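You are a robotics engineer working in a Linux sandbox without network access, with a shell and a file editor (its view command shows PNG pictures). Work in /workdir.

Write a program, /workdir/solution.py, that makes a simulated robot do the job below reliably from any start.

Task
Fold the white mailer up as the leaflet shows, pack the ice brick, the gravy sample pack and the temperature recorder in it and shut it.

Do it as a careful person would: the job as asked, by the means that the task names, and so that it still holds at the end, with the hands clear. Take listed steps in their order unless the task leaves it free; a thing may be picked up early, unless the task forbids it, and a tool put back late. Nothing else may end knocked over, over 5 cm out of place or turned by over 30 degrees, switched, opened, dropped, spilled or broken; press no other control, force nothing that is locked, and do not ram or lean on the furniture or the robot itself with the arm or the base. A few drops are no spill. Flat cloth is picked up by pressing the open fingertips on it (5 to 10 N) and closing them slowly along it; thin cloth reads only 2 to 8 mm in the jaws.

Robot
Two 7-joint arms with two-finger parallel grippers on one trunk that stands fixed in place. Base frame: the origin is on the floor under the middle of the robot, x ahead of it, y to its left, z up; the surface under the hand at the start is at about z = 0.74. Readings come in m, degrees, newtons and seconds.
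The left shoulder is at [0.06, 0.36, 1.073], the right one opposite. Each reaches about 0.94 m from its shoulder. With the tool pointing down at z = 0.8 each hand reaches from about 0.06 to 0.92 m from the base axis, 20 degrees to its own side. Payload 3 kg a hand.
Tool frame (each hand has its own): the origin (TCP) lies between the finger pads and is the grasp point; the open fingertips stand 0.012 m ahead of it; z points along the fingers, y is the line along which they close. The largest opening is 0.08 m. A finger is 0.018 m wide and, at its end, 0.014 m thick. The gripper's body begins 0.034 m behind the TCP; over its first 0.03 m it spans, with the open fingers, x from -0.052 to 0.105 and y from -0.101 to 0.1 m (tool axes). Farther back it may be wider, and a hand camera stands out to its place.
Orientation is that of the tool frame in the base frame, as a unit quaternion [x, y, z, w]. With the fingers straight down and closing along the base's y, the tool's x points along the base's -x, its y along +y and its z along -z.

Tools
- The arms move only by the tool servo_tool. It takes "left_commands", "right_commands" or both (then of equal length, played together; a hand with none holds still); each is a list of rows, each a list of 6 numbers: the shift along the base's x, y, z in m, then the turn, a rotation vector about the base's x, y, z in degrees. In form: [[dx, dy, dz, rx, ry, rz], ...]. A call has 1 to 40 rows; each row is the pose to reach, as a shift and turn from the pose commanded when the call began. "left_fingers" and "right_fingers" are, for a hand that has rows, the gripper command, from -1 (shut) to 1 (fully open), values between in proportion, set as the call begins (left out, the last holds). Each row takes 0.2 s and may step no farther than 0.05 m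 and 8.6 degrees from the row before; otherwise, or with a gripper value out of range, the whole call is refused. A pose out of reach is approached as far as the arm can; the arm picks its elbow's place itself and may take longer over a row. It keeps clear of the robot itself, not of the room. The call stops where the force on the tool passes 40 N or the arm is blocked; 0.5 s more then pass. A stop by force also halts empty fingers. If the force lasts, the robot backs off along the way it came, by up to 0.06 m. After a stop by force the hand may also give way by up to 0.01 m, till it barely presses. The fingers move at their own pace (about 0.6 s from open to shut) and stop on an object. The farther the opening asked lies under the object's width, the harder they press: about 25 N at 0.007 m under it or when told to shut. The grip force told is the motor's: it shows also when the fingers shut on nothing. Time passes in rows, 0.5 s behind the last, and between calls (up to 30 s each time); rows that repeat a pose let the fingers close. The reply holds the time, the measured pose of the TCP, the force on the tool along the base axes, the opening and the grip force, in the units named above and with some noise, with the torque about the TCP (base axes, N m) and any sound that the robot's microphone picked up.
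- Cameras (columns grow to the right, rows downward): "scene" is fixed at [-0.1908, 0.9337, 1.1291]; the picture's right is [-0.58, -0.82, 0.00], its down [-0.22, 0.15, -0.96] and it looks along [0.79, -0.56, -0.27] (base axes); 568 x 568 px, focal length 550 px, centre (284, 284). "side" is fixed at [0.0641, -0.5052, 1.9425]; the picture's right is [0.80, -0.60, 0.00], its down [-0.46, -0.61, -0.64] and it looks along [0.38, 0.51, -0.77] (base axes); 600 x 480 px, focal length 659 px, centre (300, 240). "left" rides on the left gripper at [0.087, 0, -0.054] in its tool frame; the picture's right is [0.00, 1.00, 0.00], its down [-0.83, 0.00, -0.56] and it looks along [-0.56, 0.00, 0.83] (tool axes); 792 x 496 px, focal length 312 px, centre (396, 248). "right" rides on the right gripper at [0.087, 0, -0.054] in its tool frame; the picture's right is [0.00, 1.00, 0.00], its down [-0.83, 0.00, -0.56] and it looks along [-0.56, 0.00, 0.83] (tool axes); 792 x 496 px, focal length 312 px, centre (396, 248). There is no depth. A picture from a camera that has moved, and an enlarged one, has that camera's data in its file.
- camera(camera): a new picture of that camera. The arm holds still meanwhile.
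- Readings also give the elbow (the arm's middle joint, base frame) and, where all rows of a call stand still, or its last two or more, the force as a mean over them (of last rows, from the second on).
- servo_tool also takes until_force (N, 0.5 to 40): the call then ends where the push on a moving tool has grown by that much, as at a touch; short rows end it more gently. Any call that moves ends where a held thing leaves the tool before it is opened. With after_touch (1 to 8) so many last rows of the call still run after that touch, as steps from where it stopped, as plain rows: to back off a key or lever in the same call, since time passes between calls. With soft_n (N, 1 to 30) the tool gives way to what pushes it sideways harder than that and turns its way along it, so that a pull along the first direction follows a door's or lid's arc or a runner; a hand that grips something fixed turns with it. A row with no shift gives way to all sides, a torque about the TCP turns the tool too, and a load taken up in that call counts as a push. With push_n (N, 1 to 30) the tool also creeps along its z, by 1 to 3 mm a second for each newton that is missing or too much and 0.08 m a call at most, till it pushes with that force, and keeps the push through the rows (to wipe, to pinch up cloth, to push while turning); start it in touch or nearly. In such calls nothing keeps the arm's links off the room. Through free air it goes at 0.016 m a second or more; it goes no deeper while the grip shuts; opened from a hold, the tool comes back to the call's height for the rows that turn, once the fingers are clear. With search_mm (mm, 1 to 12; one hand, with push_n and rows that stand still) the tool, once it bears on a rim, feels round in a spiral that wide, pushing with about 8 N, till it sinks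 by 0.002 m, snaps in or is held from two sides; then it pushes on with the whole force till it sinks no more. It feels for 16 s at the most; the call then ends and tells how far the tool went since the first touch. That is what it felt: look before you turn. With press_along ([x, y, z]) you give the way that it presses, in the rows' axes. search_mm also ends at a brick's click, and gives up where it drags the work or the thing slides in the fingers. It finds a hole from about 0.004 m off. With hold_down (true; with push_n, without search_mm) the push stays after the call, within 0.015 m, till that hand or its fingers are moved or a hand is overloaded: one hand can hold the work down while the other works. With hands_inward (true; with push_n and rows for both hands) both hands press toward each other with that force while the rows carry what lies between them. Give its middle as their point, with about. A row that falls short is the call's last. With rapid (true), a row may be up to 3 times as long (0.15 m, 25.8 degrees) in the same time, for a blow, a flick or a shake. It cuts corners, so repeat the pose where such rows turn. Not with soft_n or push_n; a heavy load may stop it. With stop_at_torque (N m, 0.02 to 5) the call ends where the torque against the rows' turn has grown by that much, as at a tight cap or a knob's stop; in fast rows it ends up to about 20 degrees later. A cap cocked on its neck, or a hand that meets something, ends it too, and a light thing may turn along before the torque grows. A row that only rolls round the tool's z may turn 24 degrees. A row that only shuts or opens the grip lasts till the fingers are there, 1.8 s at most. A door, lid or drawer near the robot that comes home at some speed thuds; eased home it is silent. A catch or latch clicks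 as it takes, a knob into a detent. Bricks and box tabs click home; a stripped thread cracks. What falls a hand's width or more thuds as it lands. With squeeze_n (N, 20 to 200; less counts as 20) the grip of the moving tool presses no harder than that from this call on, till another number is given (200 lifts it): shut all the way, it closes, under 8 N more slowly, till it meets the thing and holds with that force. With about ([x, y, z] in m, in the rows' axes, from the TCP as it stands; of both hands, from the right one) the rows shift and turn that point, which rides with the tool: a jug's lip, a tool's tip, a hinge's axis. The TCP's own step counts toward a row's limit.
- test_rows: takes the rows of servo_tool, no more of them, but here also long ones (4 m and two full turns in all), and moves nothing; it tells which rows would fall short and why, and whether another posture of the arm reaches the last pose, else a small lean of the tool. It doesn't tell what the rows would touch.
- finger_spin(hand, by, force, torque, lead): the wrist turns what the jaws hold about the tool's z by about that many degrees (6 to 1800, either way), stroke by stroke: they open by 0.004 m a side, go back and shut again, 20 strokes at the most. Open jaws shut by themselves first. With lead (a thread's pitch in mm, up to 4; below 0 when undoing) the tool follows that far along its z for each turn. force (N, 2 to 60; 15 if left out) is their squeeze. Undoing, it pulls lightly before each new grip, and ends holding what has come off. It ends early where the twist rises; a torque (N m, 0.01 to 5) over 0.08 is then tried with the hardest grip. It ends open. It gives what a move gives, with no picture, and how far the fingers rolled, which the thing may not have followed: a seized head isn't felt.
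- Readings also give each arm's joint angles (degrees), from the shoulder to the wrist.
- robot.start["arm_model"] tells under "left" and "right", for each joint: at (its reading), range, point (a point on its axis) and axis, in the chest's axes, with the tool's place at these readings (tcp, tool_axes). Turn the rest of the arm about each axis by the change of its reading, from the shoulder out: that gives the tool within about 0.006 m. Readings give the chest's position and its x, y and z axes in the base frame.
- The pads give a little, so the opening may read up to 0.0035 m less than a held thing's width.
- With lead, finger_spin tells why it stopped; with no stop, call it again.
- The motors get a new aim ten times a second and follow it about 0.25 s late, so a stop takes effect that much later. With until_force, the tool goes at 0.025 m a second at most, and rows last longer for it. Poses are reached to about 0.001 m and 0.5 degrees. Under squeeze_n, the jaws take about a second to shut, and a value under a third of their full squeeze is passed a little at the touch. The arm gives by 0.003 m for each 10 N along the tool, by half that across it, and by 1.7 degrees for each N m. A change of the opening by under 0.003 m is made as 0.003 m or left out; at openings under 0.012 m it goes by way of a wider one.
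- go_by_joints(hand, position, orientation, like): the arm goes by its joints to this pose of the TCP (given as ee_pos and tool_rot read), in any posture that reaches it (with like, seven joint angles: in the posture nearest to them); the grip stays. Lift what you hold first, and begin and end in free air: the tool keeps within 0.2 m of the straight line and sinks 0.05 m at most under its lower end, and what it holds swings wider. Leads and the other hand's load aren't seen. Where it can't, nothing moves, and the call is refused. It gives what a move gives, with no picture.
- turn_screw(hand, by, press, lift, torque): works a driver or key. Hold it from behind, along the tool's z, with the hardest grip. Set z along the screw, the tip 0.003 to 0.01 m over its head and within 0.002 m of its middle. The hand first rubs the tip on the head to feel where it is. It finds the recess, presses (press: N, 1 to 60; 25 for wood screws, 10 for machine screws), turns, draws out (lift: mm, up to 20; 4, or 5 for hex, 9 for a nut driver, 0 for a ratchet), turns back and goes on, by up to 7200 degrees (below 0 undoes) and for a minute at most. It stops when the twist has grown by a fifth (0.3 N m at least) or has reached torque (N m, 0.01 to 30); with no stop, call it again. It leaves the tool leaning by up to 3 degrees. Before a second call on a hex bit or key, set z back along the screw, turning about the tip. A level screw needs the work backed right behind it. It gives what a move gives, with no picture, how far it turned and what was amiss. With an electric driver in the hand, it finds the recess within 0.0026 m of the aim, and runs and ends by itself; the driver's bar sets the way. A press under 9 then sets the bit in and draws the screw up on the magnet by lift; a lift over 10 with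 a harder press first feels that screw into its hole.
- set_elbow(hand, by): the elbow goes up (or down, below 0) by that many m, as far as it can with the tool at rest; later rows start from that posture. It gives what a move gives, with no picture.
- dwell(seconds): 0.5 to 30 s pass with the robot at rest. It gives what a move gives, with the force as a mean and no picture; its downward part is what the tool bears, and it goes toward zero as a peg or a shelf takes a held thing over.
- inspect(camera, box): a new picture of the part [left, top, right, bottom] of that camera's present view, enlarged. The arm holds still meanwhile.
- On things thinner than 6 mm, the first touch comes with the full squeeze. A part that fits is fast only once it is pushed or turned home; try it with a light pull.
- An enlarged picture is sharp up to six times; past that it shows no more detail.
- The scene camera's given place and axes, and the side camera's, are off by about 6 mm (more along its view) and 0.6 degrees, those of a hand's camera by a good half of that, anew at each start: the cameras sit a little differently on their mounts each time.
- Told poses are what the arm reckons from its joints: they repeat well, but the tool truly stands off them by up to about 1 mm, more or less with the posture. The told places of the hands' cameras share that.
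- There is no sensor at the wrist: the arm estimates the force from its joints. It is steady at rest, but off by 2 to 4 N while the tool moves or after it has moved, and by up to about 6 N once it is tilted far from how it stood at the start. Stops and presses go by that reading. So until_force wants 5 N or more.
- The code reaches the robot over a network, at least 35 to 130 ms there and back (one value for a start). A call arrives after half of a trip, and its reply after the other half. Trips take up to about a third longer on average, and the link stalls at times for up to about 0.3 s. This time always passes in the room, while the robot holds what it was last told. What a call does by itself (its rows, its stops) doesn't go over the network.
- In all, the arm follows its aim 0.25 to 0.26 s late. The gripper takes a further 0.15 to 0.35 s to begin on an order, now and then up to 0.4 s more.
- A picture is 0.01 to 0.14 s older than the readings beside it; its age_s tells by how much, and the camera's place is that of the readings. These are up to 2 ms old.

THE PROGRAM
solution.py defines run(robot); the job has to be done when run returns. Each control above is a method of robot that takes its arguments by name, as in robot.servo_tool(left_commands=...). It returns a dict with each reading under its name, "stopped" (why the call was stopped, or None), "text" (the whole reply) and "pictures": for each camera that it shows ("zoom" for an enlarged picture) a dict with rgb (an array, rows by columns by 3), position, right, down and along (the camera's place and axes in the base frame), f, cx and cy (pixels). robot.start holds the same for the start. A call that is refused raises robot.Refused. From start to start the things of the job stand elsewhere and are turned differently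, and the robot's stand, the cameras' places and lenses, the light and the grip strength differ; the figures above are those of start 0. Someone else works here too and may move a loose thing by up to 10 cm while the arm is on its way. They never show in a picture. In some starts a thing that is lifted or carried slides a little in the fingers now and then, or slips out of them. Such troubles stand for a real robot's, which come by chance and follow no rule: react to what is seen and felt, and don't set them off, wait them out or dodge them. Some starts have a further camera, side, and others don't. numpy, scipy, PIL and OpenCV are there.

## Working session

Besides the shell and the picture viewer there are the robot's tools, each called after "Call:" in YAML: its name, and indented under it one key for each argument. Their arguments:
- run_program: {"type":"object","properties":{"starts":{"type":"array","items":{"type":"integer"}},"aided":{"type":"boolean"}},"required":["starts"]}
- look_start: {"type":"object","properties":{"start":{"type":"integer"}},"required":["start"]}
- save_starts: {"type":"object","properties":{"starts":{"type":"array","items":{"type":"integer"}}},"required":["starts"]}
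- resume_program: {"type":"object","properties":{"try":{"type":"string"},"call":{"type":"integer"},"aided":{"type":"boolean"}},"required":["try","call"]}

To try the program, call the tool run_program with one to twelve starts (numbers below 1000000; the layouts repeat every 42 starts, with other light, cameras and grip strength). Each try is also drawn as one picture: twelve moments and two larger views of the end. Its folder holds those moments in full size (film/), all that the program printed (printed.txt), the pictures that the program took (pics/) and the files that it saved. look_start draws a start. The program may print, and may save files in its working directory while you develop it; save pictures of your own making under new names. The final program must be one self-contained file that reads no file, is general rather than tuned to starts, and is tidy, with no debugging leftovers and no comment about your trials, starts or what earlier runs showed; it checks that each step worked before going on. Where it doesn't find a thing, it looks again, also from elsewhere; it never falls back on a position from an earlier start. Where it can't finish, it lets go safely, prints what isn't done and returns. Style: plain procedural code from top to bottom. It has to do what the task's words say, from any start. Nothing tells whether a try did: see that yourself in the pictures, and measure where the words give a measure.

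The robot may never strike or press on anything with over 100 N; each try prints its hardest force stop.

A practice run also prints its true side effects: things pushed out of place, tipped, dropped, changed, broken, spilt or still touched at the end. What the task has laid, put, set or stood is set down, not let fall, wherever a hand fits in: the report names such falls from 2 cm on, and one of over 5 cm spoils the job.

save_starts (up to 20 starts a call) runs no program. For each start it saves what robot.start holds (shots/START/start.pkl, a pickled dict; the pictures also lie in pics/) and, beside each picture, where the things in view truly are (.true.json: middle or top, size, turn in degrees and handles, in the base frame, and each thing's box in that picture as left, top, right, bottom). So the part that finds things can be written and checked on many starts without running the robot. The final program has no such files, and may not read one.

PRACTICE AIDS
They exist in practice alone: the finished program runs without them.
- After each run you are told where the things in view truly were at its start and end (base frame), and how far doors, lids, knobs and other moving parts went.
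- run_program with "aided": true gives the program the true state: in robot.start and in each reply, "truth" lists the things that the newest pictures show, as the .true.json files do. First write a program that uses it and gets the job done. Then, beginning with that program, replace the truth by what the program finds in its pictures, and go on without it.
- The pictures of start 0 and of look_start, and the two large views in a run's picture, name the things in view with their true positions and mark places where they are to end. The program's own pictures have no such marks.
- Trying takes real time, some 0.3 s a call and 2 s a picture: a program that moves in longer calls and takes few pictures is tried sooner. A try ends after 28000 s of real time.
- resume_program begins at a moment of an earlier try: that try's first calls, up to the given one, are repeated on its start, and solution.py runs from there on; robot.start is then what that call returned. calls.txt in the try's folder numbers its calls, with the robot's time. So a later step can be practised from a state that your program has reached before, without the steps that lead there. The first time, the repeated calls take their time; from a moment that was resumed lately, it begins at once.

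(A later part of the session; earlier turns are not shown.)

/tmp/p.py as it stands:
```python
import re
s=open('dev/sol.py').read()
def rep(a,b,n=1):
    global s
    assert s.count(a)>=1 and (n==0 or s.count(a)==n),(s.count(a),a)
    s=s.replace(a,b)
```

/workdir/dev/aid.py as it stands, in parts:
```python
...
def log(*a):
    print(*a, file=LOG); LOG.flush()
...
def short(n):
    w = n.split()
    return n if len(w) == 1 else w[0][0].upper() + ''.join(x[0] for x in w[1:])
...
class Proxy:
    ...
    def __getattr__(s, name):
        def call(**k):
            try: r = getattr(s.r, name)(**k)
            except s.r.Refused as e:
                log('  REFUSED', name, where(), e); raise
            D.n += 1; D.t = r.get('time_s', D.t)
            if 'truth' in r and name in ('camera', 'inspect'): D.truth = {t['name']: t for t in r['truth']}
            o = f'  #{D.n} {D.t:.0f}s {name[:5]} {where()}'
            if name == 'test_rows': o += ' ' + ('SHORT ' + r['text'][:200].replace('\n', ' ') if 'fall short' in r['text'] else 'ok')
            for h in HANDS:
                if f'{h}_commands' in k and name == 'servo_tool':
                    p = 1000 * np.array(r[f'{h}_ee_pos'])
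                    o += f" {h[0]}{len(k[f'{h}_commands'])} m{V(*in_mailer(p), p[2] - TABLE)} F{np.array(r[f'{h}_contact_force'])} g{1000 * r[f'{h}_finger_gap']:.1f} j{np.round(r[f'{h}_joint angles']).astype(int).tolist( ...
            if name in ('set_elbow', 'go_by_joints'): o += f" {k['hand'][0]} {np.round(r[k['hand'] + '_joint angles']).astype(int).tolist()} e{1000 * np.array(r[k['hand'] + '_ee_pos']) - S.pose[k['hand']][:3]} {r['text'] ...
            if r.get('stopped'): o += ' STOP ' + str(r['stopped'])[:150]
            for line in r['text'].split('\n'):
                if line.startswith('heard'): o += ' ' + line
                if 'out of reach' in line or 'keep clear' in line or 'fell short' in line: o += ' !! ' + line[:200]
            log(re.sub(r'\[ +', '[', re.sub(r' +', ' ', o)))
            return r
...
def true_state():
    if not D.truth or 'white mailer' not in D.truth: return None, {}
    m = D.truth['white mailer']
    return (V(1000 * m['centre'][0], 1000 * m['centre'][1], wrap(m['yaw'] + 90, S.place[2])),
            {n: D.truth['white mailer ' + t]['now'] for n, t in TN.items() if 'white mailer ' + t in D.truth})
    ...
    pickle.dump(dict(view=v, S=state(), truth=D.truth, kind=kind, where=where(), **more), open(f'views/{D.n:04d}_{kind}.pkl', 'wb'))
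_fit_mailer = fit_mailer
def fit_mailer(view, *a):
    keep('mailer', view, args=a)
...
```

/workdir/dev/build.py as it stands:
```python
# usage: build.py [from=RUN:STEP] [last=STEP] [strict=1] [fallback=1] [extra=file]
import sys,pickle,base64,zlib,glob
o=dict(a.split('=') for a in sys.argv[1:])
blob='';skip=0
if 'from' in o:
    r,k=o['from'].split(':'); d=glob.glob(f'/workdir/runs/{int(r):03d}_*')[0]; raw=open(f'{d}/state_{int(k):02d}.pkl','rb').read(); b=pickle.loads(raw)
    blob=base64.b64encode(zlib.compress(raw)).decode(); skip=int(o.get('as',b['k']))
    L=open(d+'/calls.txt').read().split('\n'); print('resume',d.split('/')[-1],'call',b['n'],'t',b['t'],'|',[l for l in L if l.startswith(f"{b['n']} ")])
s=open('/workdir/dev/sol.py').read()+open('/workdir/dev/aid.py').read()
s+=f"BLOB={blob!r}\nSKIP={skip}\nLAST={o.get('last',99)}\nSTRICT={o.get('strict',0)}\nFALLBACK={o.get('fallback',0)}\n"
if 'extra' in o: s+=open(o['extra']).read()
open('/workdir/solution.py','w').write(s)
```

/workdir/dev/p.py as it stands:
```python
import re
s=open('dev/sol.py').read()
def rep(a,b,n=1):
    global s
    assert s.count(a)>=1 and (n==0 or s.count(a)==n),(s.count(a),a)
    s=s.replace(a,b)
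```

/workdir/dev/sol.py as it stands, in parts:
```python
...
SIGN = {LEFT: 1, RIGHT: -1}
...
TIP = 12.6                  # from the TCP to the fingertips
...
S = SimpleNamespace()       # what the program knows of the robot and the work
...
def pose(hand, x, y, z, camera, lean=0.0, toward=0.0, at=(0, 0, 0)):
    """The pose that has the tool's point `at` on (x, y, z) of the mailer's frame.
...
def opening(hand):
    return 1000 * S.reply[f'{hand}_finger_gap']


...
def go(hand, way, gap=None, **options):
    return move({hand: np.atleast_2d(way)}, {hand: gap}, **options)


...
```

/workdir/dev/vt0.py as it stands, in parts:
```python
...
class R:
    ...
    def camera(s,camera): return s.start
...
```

View /workdir/runs/075_start0/film.png

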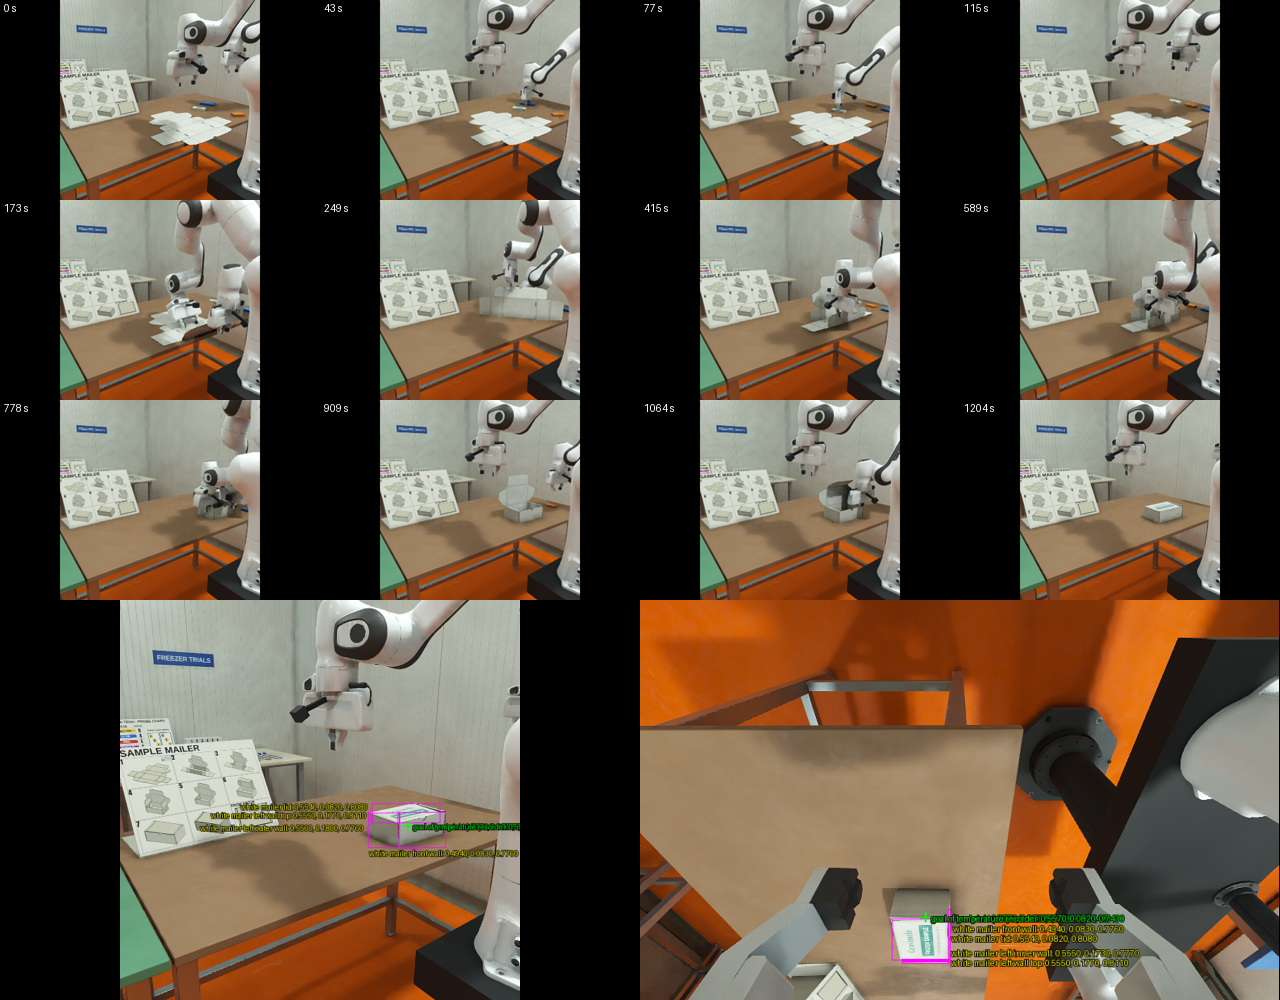

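View /workdir/pics/leaf.png

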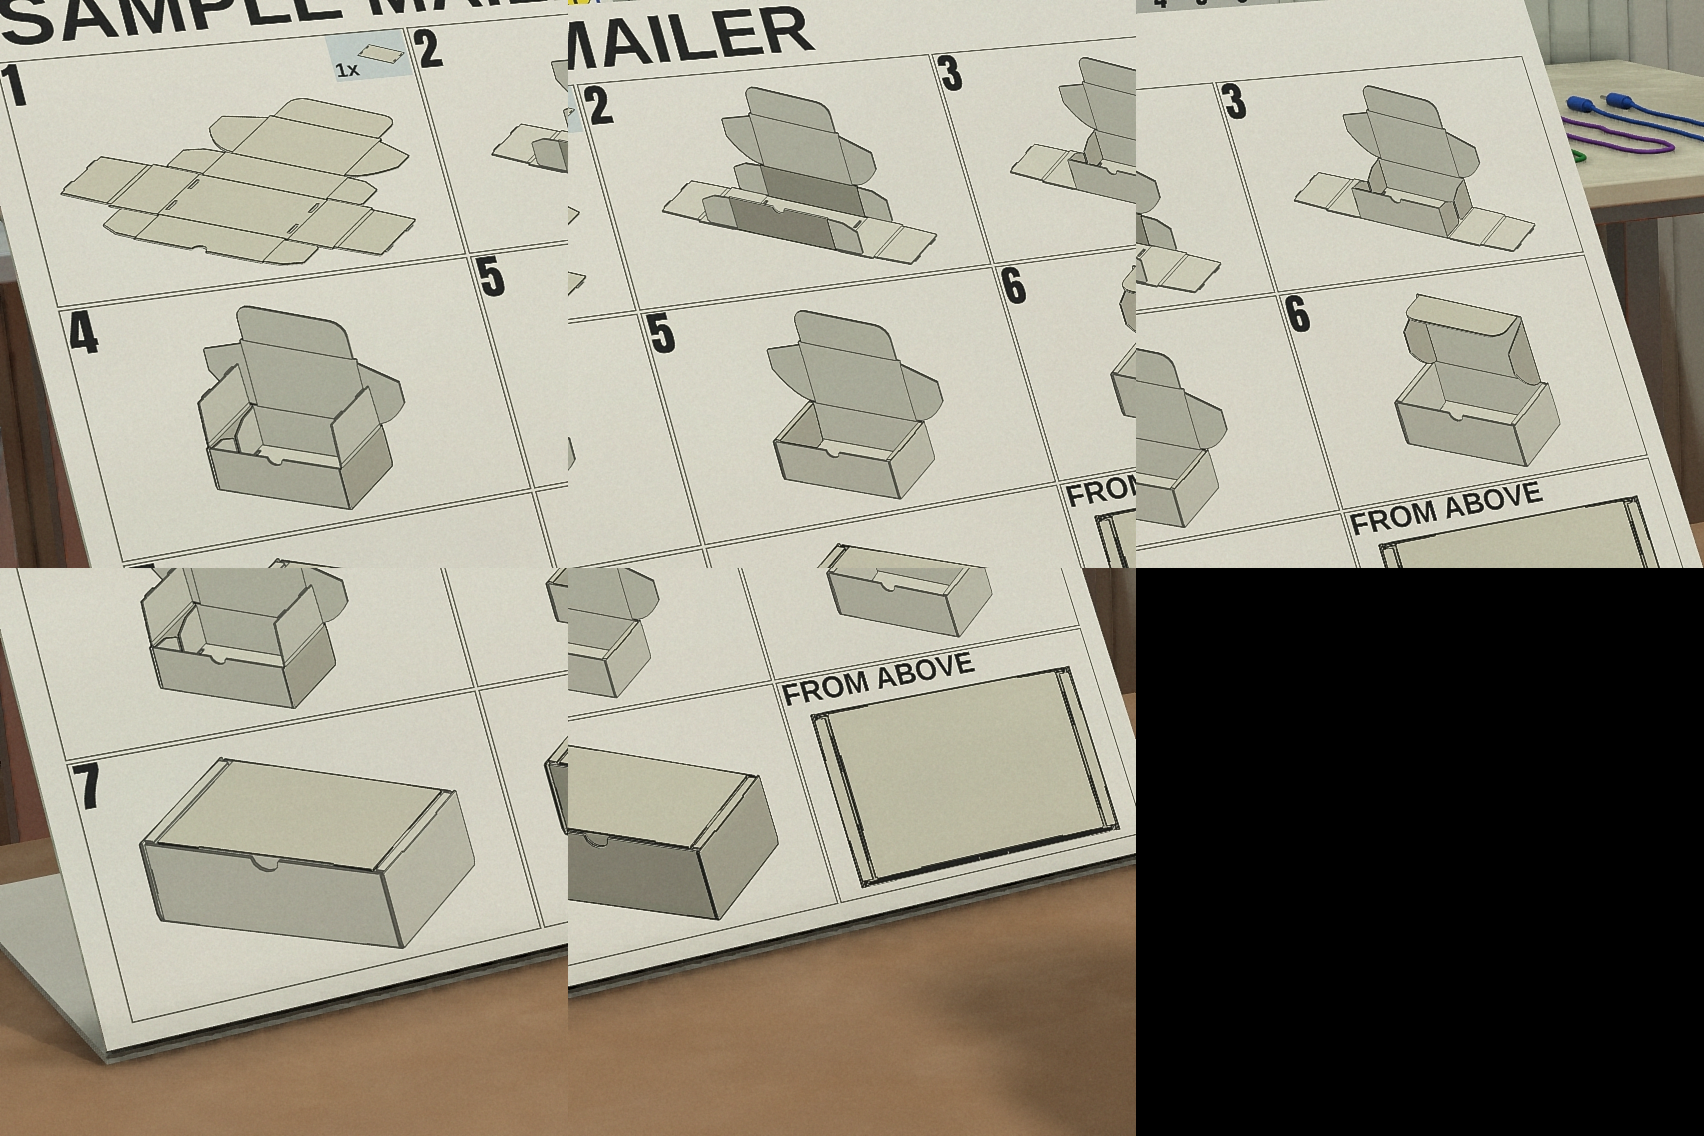

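```bash
cd /workdir && ls -la --time-style=full-iso runs/075_start0/{solution.py,log.txt} runs/074_start0/log.txt dev/sol.py | awk '{print $7,$9}'; ls runs/075_start0/pics | wc -l; grep -A75 '== 5' runs/075_start0/log.txt | sed -E 's/ j\[[^]]*\]//; s/<(fold_ears|roll_side|raise_side):[0-9]+//; s/servo //' | cut -c1-130 | grep -v "^V\|camer\|go_by\|go_home"
```

```text
08:32:58.327203202 dev/sol.py
08:31:11.457194594 runs/074_start0/log.txt
08:57:16.329194594 runs/075_start0/log.txt
08:33:26.589856939 runs/075_start0/solution.py
72
== 5 fold_ears ('right',) after call 166 t=386.2
 #170 398s look:633<pinch_front:915 l6 m[-154.1 82.2 300.5] F[1.3 -0.5 0.5] g80.1
 #172 403s pinch_front:923<hold_front:985 l19 m[-83.1 70.1 98. ] F[-0.3 -1.2 0.9] g80.1
 #173 404s pinch_front:924<hold_front:985 l4 m[-72.6 69.9 54. ] F[1.2 -0.8 0.1] g80.1
 #174 407s pinch_front:925<hold_front:985 l5 m[-71.3 70.6 55.2] F[2. -2.9 2.6] g2.9
 #175 408s pinch_front:934<hold_front:985 l3 m[-60.7 70.1 57.4] F[-1.1 0.1 0.5] g2.9
 #176 410s pinch_front:935<hold_front:985 l6 m[-60.1 70.2 57.4] F[-0.3 -0.5 3.9] g2.9
 #177 410s pinch_front:937<hold_front:985 l1 m[-60.2 70.2 58.5] F[-0.6 -0.1 -0.3] g2.9
 #178 414s carry:974<hold_front:988 l13 m[-60.6 69.8 65.7] F[1.8 -0.5 -1.1] g2.9
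 #182 418s carry:977<hold_front:988 l2 m[-60.8 70.2 58.5] F[0.3 -1.8 1.3] g2.9
 #183 421s look:633<hold_front:991 r12 m[9.8 -174.8 299.6] F[0.2 -2. 0.6] g80.1
 #186 431s fold_ears:1208 r28 m[0.1 -232. 63.8] F[-0.7 -0.1 0.2] g80.1
 #187 433s swing_ear:1199 r8 m[108.1 -126.6 48. ] F[1.9 -1.5 -0.3] g0.0
 #188 438s swing_ear:1200 r22 m[29.7 -118.5 49.6] F[7.5 -12.7 5.8] g0.0
 #189 440s swing_ear:1201 r8 m[41.7 -189.8 52.6] F[-0.2 0.6 -0.7] g0.0
 #190 442s swing_ear:1199 r9 m[-93.4 -144.4 47.1] F[0.5 -0.8 -1.9] g0.0
 #191 446s swing_ear:1200 r16 m[-24.3 -112.4 47.2] F[-0.3 -1.7 -1.3] g0.0
 #192 448s swing_ear:1201 r8 m[-40.6 -189.4 52.6] F[2.8 1.2 -0.1] g0.0
 #193 450s fold_ears:1214 r5 m[-0.3 -172.5 45. ] F[1.9 -0.2 0.1] g55.4
 #194 453s fold_ears:1215 r14 m[0. -86.7 44.7] F[2.4 -4.5 -0.3] g55.4
 #195 469s dwell fold_ears:1216
 #196 472s fold_ears:1217 r14 m[-0.3 -242.3 123. ] F[2.5 0.9 -0.9] g55.4
 #197 474s look:633<ears_are_in:1221 r4 m[-0. -262. 190.3] F[1.1 1.2 -0.1] g79.6
CHECK ears_are_in True
== 6 raise_side ('right',) after call 198 t=473.5
 #199 481s raise_side:1243 r17 m[-4.8 -237.9 134.4] F[0.6 0.1 1.2] g79.6
 #200 483s raise_side:1244 l4 m[-55.1 76.1 73.6] F[-0.1 -2.4 0.2] g2.9 r4 m[-5.2 -237.6 54.7] F[0.1 0.1 0.5] g79.6 j[4,29,21,130,7
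 #201 484s raise_side:1245 r3 m[-5.2 -238.5 47.6] F[0.8 -1. 0.6] g79.6
 #202 486s raise_side:1246 r6 m[-5.2 -196.8 48.1] F[2.1 -2.9 0.8] g79.6
 #203 487s raise_side:1247 l4 m[-60.9 68.3 58.6] F[1.2 -0.6 0.8] g2.9 r4 m[-5.5 -183.5 92. ] F[0.5 -0.3 0. ] g79.8 j[9,26,22,128,7
 #204 490s raise_side:1248 r14 m[-4.8 -76.4 157.8] F[0.4 -2.1 2. ] g79.6
 #205 493s raise_side:1249 r8 m[-4.6 -41.1 141.9] F[0.3 -2.2 4.1] g79.3
 #206 497s dwell raise_side:1250
 #207 501s raise_side:1251 r16 m[-5.1 -216.2 169.7] F[0.9 -1.8 0.7] g79.6
 #208 505s look:633<side_is_up:1255 r18 m[10. -175.2 300.1] F[-0.4 -2.2 2.3] g79.6
CHECK side_is_up True
== 7 roll_side ('right',) after call 209 t=505.1
 #210 514s nudge_back:1265 r25 m[150. -232.6 208. ] F[0.2 0.1 0.4] g0.0
 #211 516s nudge_back:1266 r7 m[150.5 -84.7 207.3] F[1.4 -1. -0.1] g0.0
 #212 520s nudge_back:1267 r14 m[70.9 -84.3 226.4] F[1.7 -1.9 0.3] g0.0
 #213 524s nudge_back:1268 r18 m[121.6 -172.3 217.8] F[1.5 -0.2 0.5] g0.0
 #214 525s nudge_back:1269 r2 m[121.6 -252.4 217.3] F[-0.5 -1.2 -0.7] g0.0
 #215 530s roll_side:1284 r23 m[-4.3 -221.3 71.8] F[0.8 -2. 1.4] g46.0
 #216 534s roll_side:1285 r16 m[-5.2 -96.9 82.1] F[0.1 -2.6 2.1] g46.0
 #217 537s roll_side:1286 r15 m[-5.1 -77.6 47.8] F[-1.3 -1.6 4.1] g46.3
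 #218 539s roll_side:1288 r7 m[-5.5 -83.2 46.8] F[-1.1 0. 2.4] g32.5
 #219 541s roll_side:1288 r6 m[-5.1 -87.7 46.8] F[-1.6 1.1 2.2] g24.2
 #220 543s roll_side:1288 r5 m[-5.4 -91.1 47.1] F[-1.5 3. 1.5] g20.3
 #221 544s roll_side:1289 r6 m[-5.4 -92.4 47.1] F[-1.7 5.3 5.1] g18.7
 #222 550s dwell roll_side:1292
 #223 556s dwell roll_side:1292
 #224 561s dwell roll_side:1292
 #225 567s dwell roll_side:1292
 #226 572s dwell roll_side:1292
 #227 578s dwell roll_side:1292
 #228 583s dwell roll_side:1292
 #229 589s dwell roll_side:1292
 #230 590s roll_side:1298 r5 m[-4.3 -94.5 44. ] F[0.9 0.1 1.8] g10.4
 #231 593s roll_side:1299 r11 m[-3.8 -93.9 39.6] F[-4.5 -3.2 15.8] g10.4
 #232 595s roll_side:1298 r5 m[-4.4 -95.3 42.5] F[-1. -2.3 0.6] g9.1 STOP stopped in row 5 (right hand): the held thing left the t
 #233 596s roll_side:1298 r1 m[-4.5 -94.9 43. ] F[0.3 -5.1 0.4] g9.1
```

```bash
cd /workdir && for r in 061 063; do echo == $r; sed -E 's/ (tuck|lid|Lo|Lt|Li|LFe|LBe|Lw|Rw)=-?[0-9]+//g; s/ tilt0//' runs/${r}_start3/log.txt | cut -c1-150; done; grep -A22 '^ #233' runs/075_start0/log.txt | sed -E 's/ j\[[^]]*\]//; s/servo //' | cut -c1-110 | head -8; grep -A16 '== 10' runs/075_start0/log.txt | sed -E 's/ j\[[^]]*\]//; s/servo //' | cut -c1-110;  grep swing_ear runs/075_start0/log.txt | sed -E 's/ j\[[^]]*\]//; s/servo //' | tail -6| cut -c1-110
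```

```text
== 061
[begin]  M(522,137,1) th-66 B=91 RBe=-24 F=60
[pinch]  M(524,137,1) th-66 F=79 B=86 l box[-69.3  68.4  57.8] e[0.1 0.3 3.1] F[-2.   0.5  9. ] g2.8
[carried]  d(0,2,2) th0 F=88 B=86
[RBe]  d(-1,2,2) th0 RBe=78 F=88 B=92
[RFe]  d(2,3,2) th1 RFe=82 RBe=40 F=88 B=90
[ears]  d(2,4,2) th1 RFe=142 RBe=134 F=88 B=89 r box[ -0.2 -86.2  46.2] e[-0.2 -2.9  0.7] F[-2.  -2.7  1.5] g55.4
[ears rest]  d(0,2,1) th0 F=88 RBe=80 RFe=85 B=82
[tilted]  d(1,4,9) th0 tilt3 F=87 B=82 RFe=85 RBe=80
[under]  d(1,7,6) th0 tilt2 Ri=2 Rt=2 F=88 Ro=3 RFe=85 RBe=80 B=82 r box[  -5.  -199.2   50.7] e[ 0.  -2.   1.1] F[-0.4  0.1 -0.1] g79.8
[28]  d(1,3,1) th0 Ri=9 Rt=10 F=88 Ro=21 RFe=85 RBe=80 B=82
[60]  d(2,3,1) th1 Ri=7 F=88 Rt=8 Ro=52 RFe=85 RBe=81 B=82
[90]  d(1,3,2) th1 Ri=6 F=88 Rt=7 Ro=83 RFe=89 RBe=88 r box[ -5.1 -76.9 158.5] e[-0.1 -0.9  0.4] F[-1.4  0.   1.3] g79.6
[bent]  d(1,3,1) th0 Ri=12 F=88 Rt=43 Ro=90 RFe=90 RBe=90 r box[ -5.3 -41.2 142.4] e[-0.3 -0.3  1.9] F[1.1 0.4 1.9] g79.1
[rest]  d(1,2,2) th0 F=88 Rt=23 B=81
== 063
[begin]  M(531,112,2) th0 F=88 Rt=23 B=81
[up]  d(0,0,2) th0 Rt=43 Ri=8 Ro=90 RFe=90 RBe=90 F=87 B=81 r box[ -4.7 -96.7  82.8] e[ 0.3 -0.6  0.9] F[-0.4 -2.4  1.2] g45.3
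[z]  d(0,1,1) th0 Ri=60 Ro=88 Rt=77 RFe=89 RBe=89 F=87 B=82 r box[ -5.3 -77.4  48. ] e[-0.3 -0.1  0.4] F[-1.2  1.6  2.5] g45.8
  stopped: stopped in row 5 (right hand): the held thing left the tool; the commanded  of 7 l box[-61.3  68.1  58.2] e[0.  0.4 0. ] F[-1.1  0.1  0.9] 
[g34]  d(1,0,2) th0 Ri=66 Ro=88 Rt=82 RFe=89 RBe=89 F=87 B=83 r box[ -5.1 -82.7  47.4] e[0. 0. 0.] F[ 0.8  2.1 -0.2] g34.0
[g24]  d(1,0,2) th0 Ri=77 Ro=89 Rt=83 RFe=89 RBe=89 F=87 B=83 r box[ -5.2 -88.   46.9] e[-0.2  0.3  0.3] F[-0.3  3.9  1.3] g24.4
[g16]  d(0,0,2) th0 Ri=86 Ro=89 Rt=82 RFe=89 RBe=89 F=87 B=83 r box[ -5.3 -91.2  46.6] e[-0.3  1.1 -0. ] F[-1.5  3.1  0.6] g17.7
[shut]  d(1,0,2) th0 Ri=110 Ro=90 Rt=70 RFe=90 RBe=90 F=87 B=83 r box[ -4.5 -93.9  46.8] e[0.5 1.4 2.2] F[-2.2  2.4  2.9] g9.0
[push]  d(1,0,2) th0 Ri=110 Ro=90 Rt=70 RFe=90 RBe=90 F=87 B=83 r box[ -4.4 -93.8  46.8] e[0.6 1.5 2.2] F[-4.2  0.  13. ] g9.0
[push12]  d(1,0,1) th0 Ri=107 Ro=90 RFe=90 Rt=69 RBe=90 F=87 B=83 r box[ -4.  -92.3  40. ] e[ 1.   3.  -4.6] F[-4.7  1.1 20.5] g12.4
[push]  d(1,0,2) th0 Ri=110 Ro=90 RFe=90 Rt=71 RBe=90 F=87 B=83 r box[ -3.9 -93.9  40.2] e[ 1.1  1.4 -4.4] F[-2.3  3.  11.7] g9.0
[push12]  d(1,0,1) th0 Ri=109 Ro=90 RFe=90 Rt=70 RBe=90 F=87 B=83 r box[ -3.8 -93.7  40. ] e[ 1.2  1.6 -4.6] F[-5.7 -0.7 19.9] g12.0
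[push]  d(1,0,2) th0 Ri=109 Ro=90 RFe=90 Rt=71 RBe=90 F=87 B=83 r box[ -3.9 -93.9  40.1] e[ 1.1  1.4 -4.5] F[ 0.3  4.2 10.9] g9.0
  text: ['heard: click, click']
[push12]  d(1,0,2) th0 Ri=92 Ro=90 RFe=90 Rt=89 RBe=90 F=87 B=88 r box[ -4.3 -93.   38.1] e[ 0.7  2.3 -6.5] F[-4.8  0.9 18.4] g12.0
[open]  d(0,1,2) th0 Ri=91 Ro=90 RFe=90 Rt=88 RBe=90 F=88 B=88
[off]  d(0,1,2) th0 Rt=88 Ri=91 Ro=90 RFe=90 F=88 RBe=90
 #233 596s roll_side:1298 r1 m[-4.5 -94.9 43. ] F[0.3 -5.1 0.4] g9.1
 #234 599s roll_side:1299 r11 m[-3.6 -93.9 39.9] F[-3.4 -3.7 17. ] g9.1
 #235 600s roll_side:1298 r5 m[-4.4 -94.5 43.8] F[-1.7 -1.9 1.3] g10.4
 #236 603s roll_side:1299 r11 m[-3.8 -93.7 40.2] F[-4.7 -3.1 17.5] g9.1
 #237 604s roll_side:1298 r5 m[-4.6 -94.4 44.3] F[-0.2 -2.1 2.5] g10.4
 #238 607s roll_side:1299 r11 m[-4.6 -93.5 38.7] F[-2.6 -2.8 11.1] g10.7 heard: click, click
 #239 609s roll_side:1300 r5 m[-4.8 -94.2 44.1] F[-0.9 -2.3 2.3] g39.8
 #240 612s roll_side:1302 r12 m[-4.4 -92.5 37.7] F[-7.2 -1.6 14.9] g39.8
== 10 roll_side ('left',) after call 291 t=737.5
 #292 746s roll_side:1284 l24 m[-5.3 220.9 72. ] F[0.1 -1.6 2.7] g46.0
 #293 750s roll_side:1285 l16 m[-5.2 96.6 82.3] F[1.6 2.2 1.4] g46.0
 #294 753s roll_side:1286 l15 m[-5. 77.3 47.8] F[1.1 -4.1 1.6] g46.0
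 #295 755s roll_side:1288 l7 m[-5.3 82.3 46.5] F[-0.4 -5.4 1.5] g34.6
 #296 757s roll_side:1288 l6 m[-5. 87.3 46.8] F[0.5 -4.6 -0.2] g23.9
 #297 759s roll_side:1288 l5 m[-4.8 90.2 47.3] F[0.3 -8.5 1.4] g20.3
 #298 761s roll_side:1289 l6 m[-4.9 92.1 46.8] F[0.1 -9.8 4.3] g19.0
 #299 766s dwell roll_side:1292
 #300 772s dwell roll_side:1292
 #301 778s dwell roll_side:1292
 #302 783s dwell roll_side:1292
 #303 789s dwell roll_side:1292
 #304 794s dwell roll_side:1292
 #305 800s dwell roll_side:1292
 #306 801s roll_side:1298 l5 m[-4.1 93.7 44.4] F[2.4 -1.4 1.3] g10.4 heard: click, click
 #307 805s roll_side:1299 l11 m[-3.3 93.5 38. ] F[-2.9 -0.6 14.3] g9.6
 #265 662s swing_ear:1199<fold_ears:1212 l8 m[105. 129.8 47.5] F[0.1 -1.5 1.9] g0.0
 #266 667s swing_ear:1200<fold_ears:1212 l22 m[24.5 112.1 47.2] F[1.5 0.2 0.8] g0.0
 #267 669s swing_ear:1201<fold_ears:1212 l8 m[39.9 188.9 52.8] F[1. -3.3 0.5] g0.0
 #268 671s swing_ear:1199<fold_ears:1212 l9 m[-93. 144.4 47.8] F[0.6 -0.8 0.5] g0.0
 #269 675s swing_ear:1200<fold_ears:1212 l16 m[-24.9 111.9 47.7] F[-3.1 2.9 0.8] g0.0
 #270 677s swing_ear:1201<fold_ears:1212 l8 m[-41. 189.5 52.4] F[0.9 -3.4 -0.6] g0.0
```

```bash
cd /workdir && cat > /tmp/e.py <<'EOF'
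exec(open('/workdir/dev/p.py').read().replace('sol.py','aid.py'))
rep("""g{1000 * r[f'{h}_finger_gap']:.1f} j""","""g{1000 * r[f'{h}_finger_gap']:.1f}/{r[f'{h}_grip_force']:.0f} j""")
rep("""            if name in ('set_elbow',""","""            if name == 'dwell': o += ''.join(f" g{1000 * r[f'{h}_finger_gap']:.1f}" for h in HANDS)
            if name in ('set_elbow',""")
rep("_fit_mailer = fit_mailer\n","""def snap(tag, cam='scene', keys=None):
    r = S.robot.camera(camera=cam); place, folds = true_state()
    log('S', tag, None if place is None else place - S.place, ' '.join(f'{short(n)}={a:.1f}' for n, a in folds.items() if keys is None or short(n) in keys))
    return r
_fit_mailer = fit_mailer
""")
open('dev/aid.py','w').write(s)
EOF
python3 /tmp/e.py; cat > /tmp/x.py <<'EOF'
def roll_side(hand):
    k = SIGN[hand]; K=('Lo','Lt','Li','back','front','Lbe','Lfe')
    def astride(lean, z, gap=46.0, y=100.3):
        return pose(hand, -5, y * k, z, 180, lean, 90 * k, (0, k * gap / 2, TIP))
    go(hand, [astride(52, 250, y=270), astride(52, 150, y=260), astride(52, 90, y=250), astride(52, 46, y=225)], 46, step=25)
    go(hand, [astride(52, z, y=y) for y, z in ((170, 46), (135, 50), (115, 54), (100.3, 56))], step=10, rest=1)
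    go(hand, [astride(lean, z) for lean, z in ((40, 55), (28, 52), (15, 43), (0, 35))], step=5, turn=4, rest=1)
    snap('46', hand, K)
    go(hand, astride(0, 31, 34), 34, step=2, rest=3)
    go(hand, astride(0, 30, 26), 26, step=2, rest=3); snap('26', hand, K)
    go(hand, astride(0, 30, 14), 0, rest=5); snap('shut', hand, K)
    for i in range(6):
        g = opening(hand)
        if g < 9.8: break
        go(hand, astride(0, 30, g), g + 8, rest=3); snap('open', hand, K)
        go(hand, astride(0, 30, 12), 0, rest=5); snap('shut', hand, K)
    raise SystemExit
EOF
python3 dev/build.py from=75:10 extra=/tmp/x.py
```

```text
resume 075_start0 call 291 t 737.5 | ['291 737.6 s camera']
```

Call:
resume_program:
  try: "075_start0"
  call: 291
  aided: true

```text
start 0: the program ran to its end; ended at 759 s after 13 calls; force stops 0; side effects: sample box front is still touched; sample box left side is still touched; sample box left inner is still touched; picture: runs/076_start0/film.png
truly, at the start (base frame, m): white mailer middle [0.456, 0.249, 0.741], turned -90.0 degrees; ice brick middle [0.724, -0.153, 0.748], turned 23.0 degrees; white mailer inside top [0.46, 0.249, 0.743], turned -90.0 degrees; gravy sample pack middle [0.674, -0.015, 0.748], turned -146.0 degrees; temperature recorder middle [0.45, -0.114, 0.748], turned -122.0 degrees; white mailer left outer wall middle [0.455, 0.382, 0.741], turned to -0.0 degrees (shut 90.0, open 0.0); white mailer left wall top middle [0.455, 0.42, 0.741], turned to 0.0 degrees (shut 90.0, open 0.0); white mailer left front ear middle [0.363, 0.37, 0.741], turned to -0.0 degrees (shut 90.0, open 0.0); white mailer left back ear middle [0.547, 0.37, 0.741], turned to 0.0 degrees (shut 90.0, open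 0.0); white mailer front wall middle [0.362, 0.248, 0.741], turned to -0.0 degrees (shut 90.0, open 0.0); white mailer left inner wall middle [0.455, 0.457, 0.741], turned to 0.0 degrees (shut 90.0, open 0.0); white mailer back wall middle [0.549, 0.249, 0.741], turned to -0.0 degrees (shut 90.0, open 0.0); white mailer left lid wing middle [0.641, 0.362, 0.741], turned to 0.0 degrees (shut 90.0, open 0.0); white mailer right inner wall middle [0.457, 0.041, 0.741], turned to 0.0 degrees (shut 90.0, open 0.0); white mailer lid middle [0.641, 0.249, 0.741], turned to -0.0 degrees (shut 90.0, open 0.0); white mailer right outer wall middle [0.456, 0.116, 0.741], turned to -0.0 degrees (shut 90.0, open 0.0)
truly, at the end (base frame, m): white mailer middle [0.546, -0.03, 0.742], turned -90.0 degrees; ice brick middle [0.45, -0.25, 0.748], turned 0.0 degrees; white mailer inside top [0.55, -0.03, 0.743], turned -90.0 degrees; temperature recorder middle [0.588, -0.25, 0.748], turned -180.0 degrees; white mailer left inner wall middle [0.545, 0.062, 0.779], turned to 107.7 degrees (shut 90.0, open 0.0); white mailer left outer wall middle [0.545, 0.069, 0.776], turned to 89.9 degrees (shut 90.0, open 0.0); white mailer left wall top middle [0.545, 0.066, 0.812], turned to 72.4 degrees (shut 90.0, open 0.0); white mailer left front ear middle [0.511, 0.066, 0.776], turned to 89.6 degrees (shut 90.0, open 0.0); white mailer left back ear middle [0.578, 0.066, 0.775], turned to 89.6 degrees (shut 90.0, open 0.0); white mailer right front ear middle [0.512, -0.125, 0.776], turned to 89.5 degrees (shut 90.0, open 0.0); white mailer right inner wall middle [0.546, -0.121, 0.777], turned to 93.2 degrees (shut 90.0, open 0.0); white mailer right wall top middle [0.546, -0.125,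 0.811], turned to 86.2 degrees (shut 90.0, open 0.0); white mailer right outer wall middle [0.546, -0.128, 0.777], turned to 89.6 degrees (shut 90.0, open 0.0); white mailer front wall middle [0.485, -0.03, 0.776], turned to 87.8 degrees (shut 90.0, open 0.0); white mailer right back ear middle [0.578, -0.125, 0.775], turned to 89.5 degrees (shut 90.0, open 0.0); white mailer left lid wing middle [0.604, 0.084, 0.868], turned to 0.1 degrees (shut 90.0, open 0.0)
truly, parts that move: white mailer left outer wall turns from 90 (shut) to 0 (open) degrees: -0 at the start, -0.8 to 90.4 on the way, 89.9 at the end; white mailer left wall top turns from 90 (shut) to 0 (open) degrees: 0 at the start, -0.4 to 99.6 on the way, 72.4 at the end; white mailer left front ear turns from 90 (shut) to 0 (open) degrees: -0 at the start, -0 to 146.7 on the way, 89.6 at the end; white mailer left back ear turns from 90 (shut) to 0 (open) degrees: 0 at the start, -53 to 140.9 on the way, 89.6 at the end; white mailer front wall turns from 90 (shut) to 0 (open) degrees: -0 at the start, -0.1 to 108.3 on the way, 87.8 at the end; white mailer left inner wall turns from 90 (shut) to 0 (open) degrees: 0 at the start, 0 to 107.7 on the way, 107.7 at the end; white mailer back wall turns from 90 (shut) to 0 (open) degrees: -0 at the start, -0 to 154.5 on the way, 89.8 at the end; white mailer left lid wing turns from 90 (shut) to 0 (open) degrees: 0 at the start, 0 to 0.2 on the way, 0.1 at the end
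```

```bash
cd /workdir; cat > dev/l.sh <<'EOF'
#!/bin/bash
cd /workdir; d=${1:-$(ls runs|tail -1)}; sed -E 's/ j\[[^]]*\]//g; s/servo //; s/<[a-z_]+:[0-9]+//' runs/$d/log.txt | grep -v "camer\|go_by" | cut -c1-${W:-130}
EOF
chmod +x dev/l.sh; dev/l.sh
```

```text
== 10 roll_side ('left',) after call 291 t=0.0
 #292 743s roll_side:1628 l24 m[-5. 220.7 71.6] F[0.7 -2.8 3. ] g46.0/0
 #293 747s roll_side:1629 l16 m[-4.7 96.8 82. ] F[2.7 2.1 1.8] g45.8/0
 #294 750s roll_side:1630 l15 m[-5.2 77. 48.5] F[0.9 -1.4 2.4] g46.0/0
S 46 [ 0.7 -1.7  0.1] front=88.0 Lo=90.3 Lt=99.6 Li=34.4 Lbe=89.9 Lfe=89.9
 #296 752s roll_side:1632 l7 m[-5.2 83.1 44.4] F[0.6 -4.9 1.9] g34.3/1
 #297 754s roll_side:1633 l6 m[-4.9 87. 42.5] F[-0.3 -4.6 0.5] g24.4/1
S 26 [ 0.7 -0.7  0.1] front=88.0 Lo=90.3 Lt=99.3 Li=60.7 Lbe=89.8 Lfe=89.8
 #299 756s roll_side:1634 l6 m[-5. 91.2 44.8] F[1.9 -4.9 1.6] g18.7/25
S shut [0.7 0.3 0.1] front=87.9 Lo=89.1 Lt=86.5 Li=79.7 Lbe=89.5 Lfe=89.5
 #301 757s roll_side:1638 l4 m[-4.8 90.5 42.8] F[0.1 -2.2 0.4] g26.8/1
S open [ 0.7 -0.7  0.1] front=87.8 Lo=89.0 Lt=88.4 Li=74.7 Lbe=89.5 Lfe=89.4
 #303 759s roll_side:1639 l6 m[-4.4 94.1 44.6] F[0.3 -1.9 5.9] g9.1/25
S shut [ 1.7 -1.7  0.1] front=87.8 Lo=89.9 Lt=72.4 Li=107.7 Lbe=89.6 Lfe=89.6
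EXIT
END 759.3 304
```

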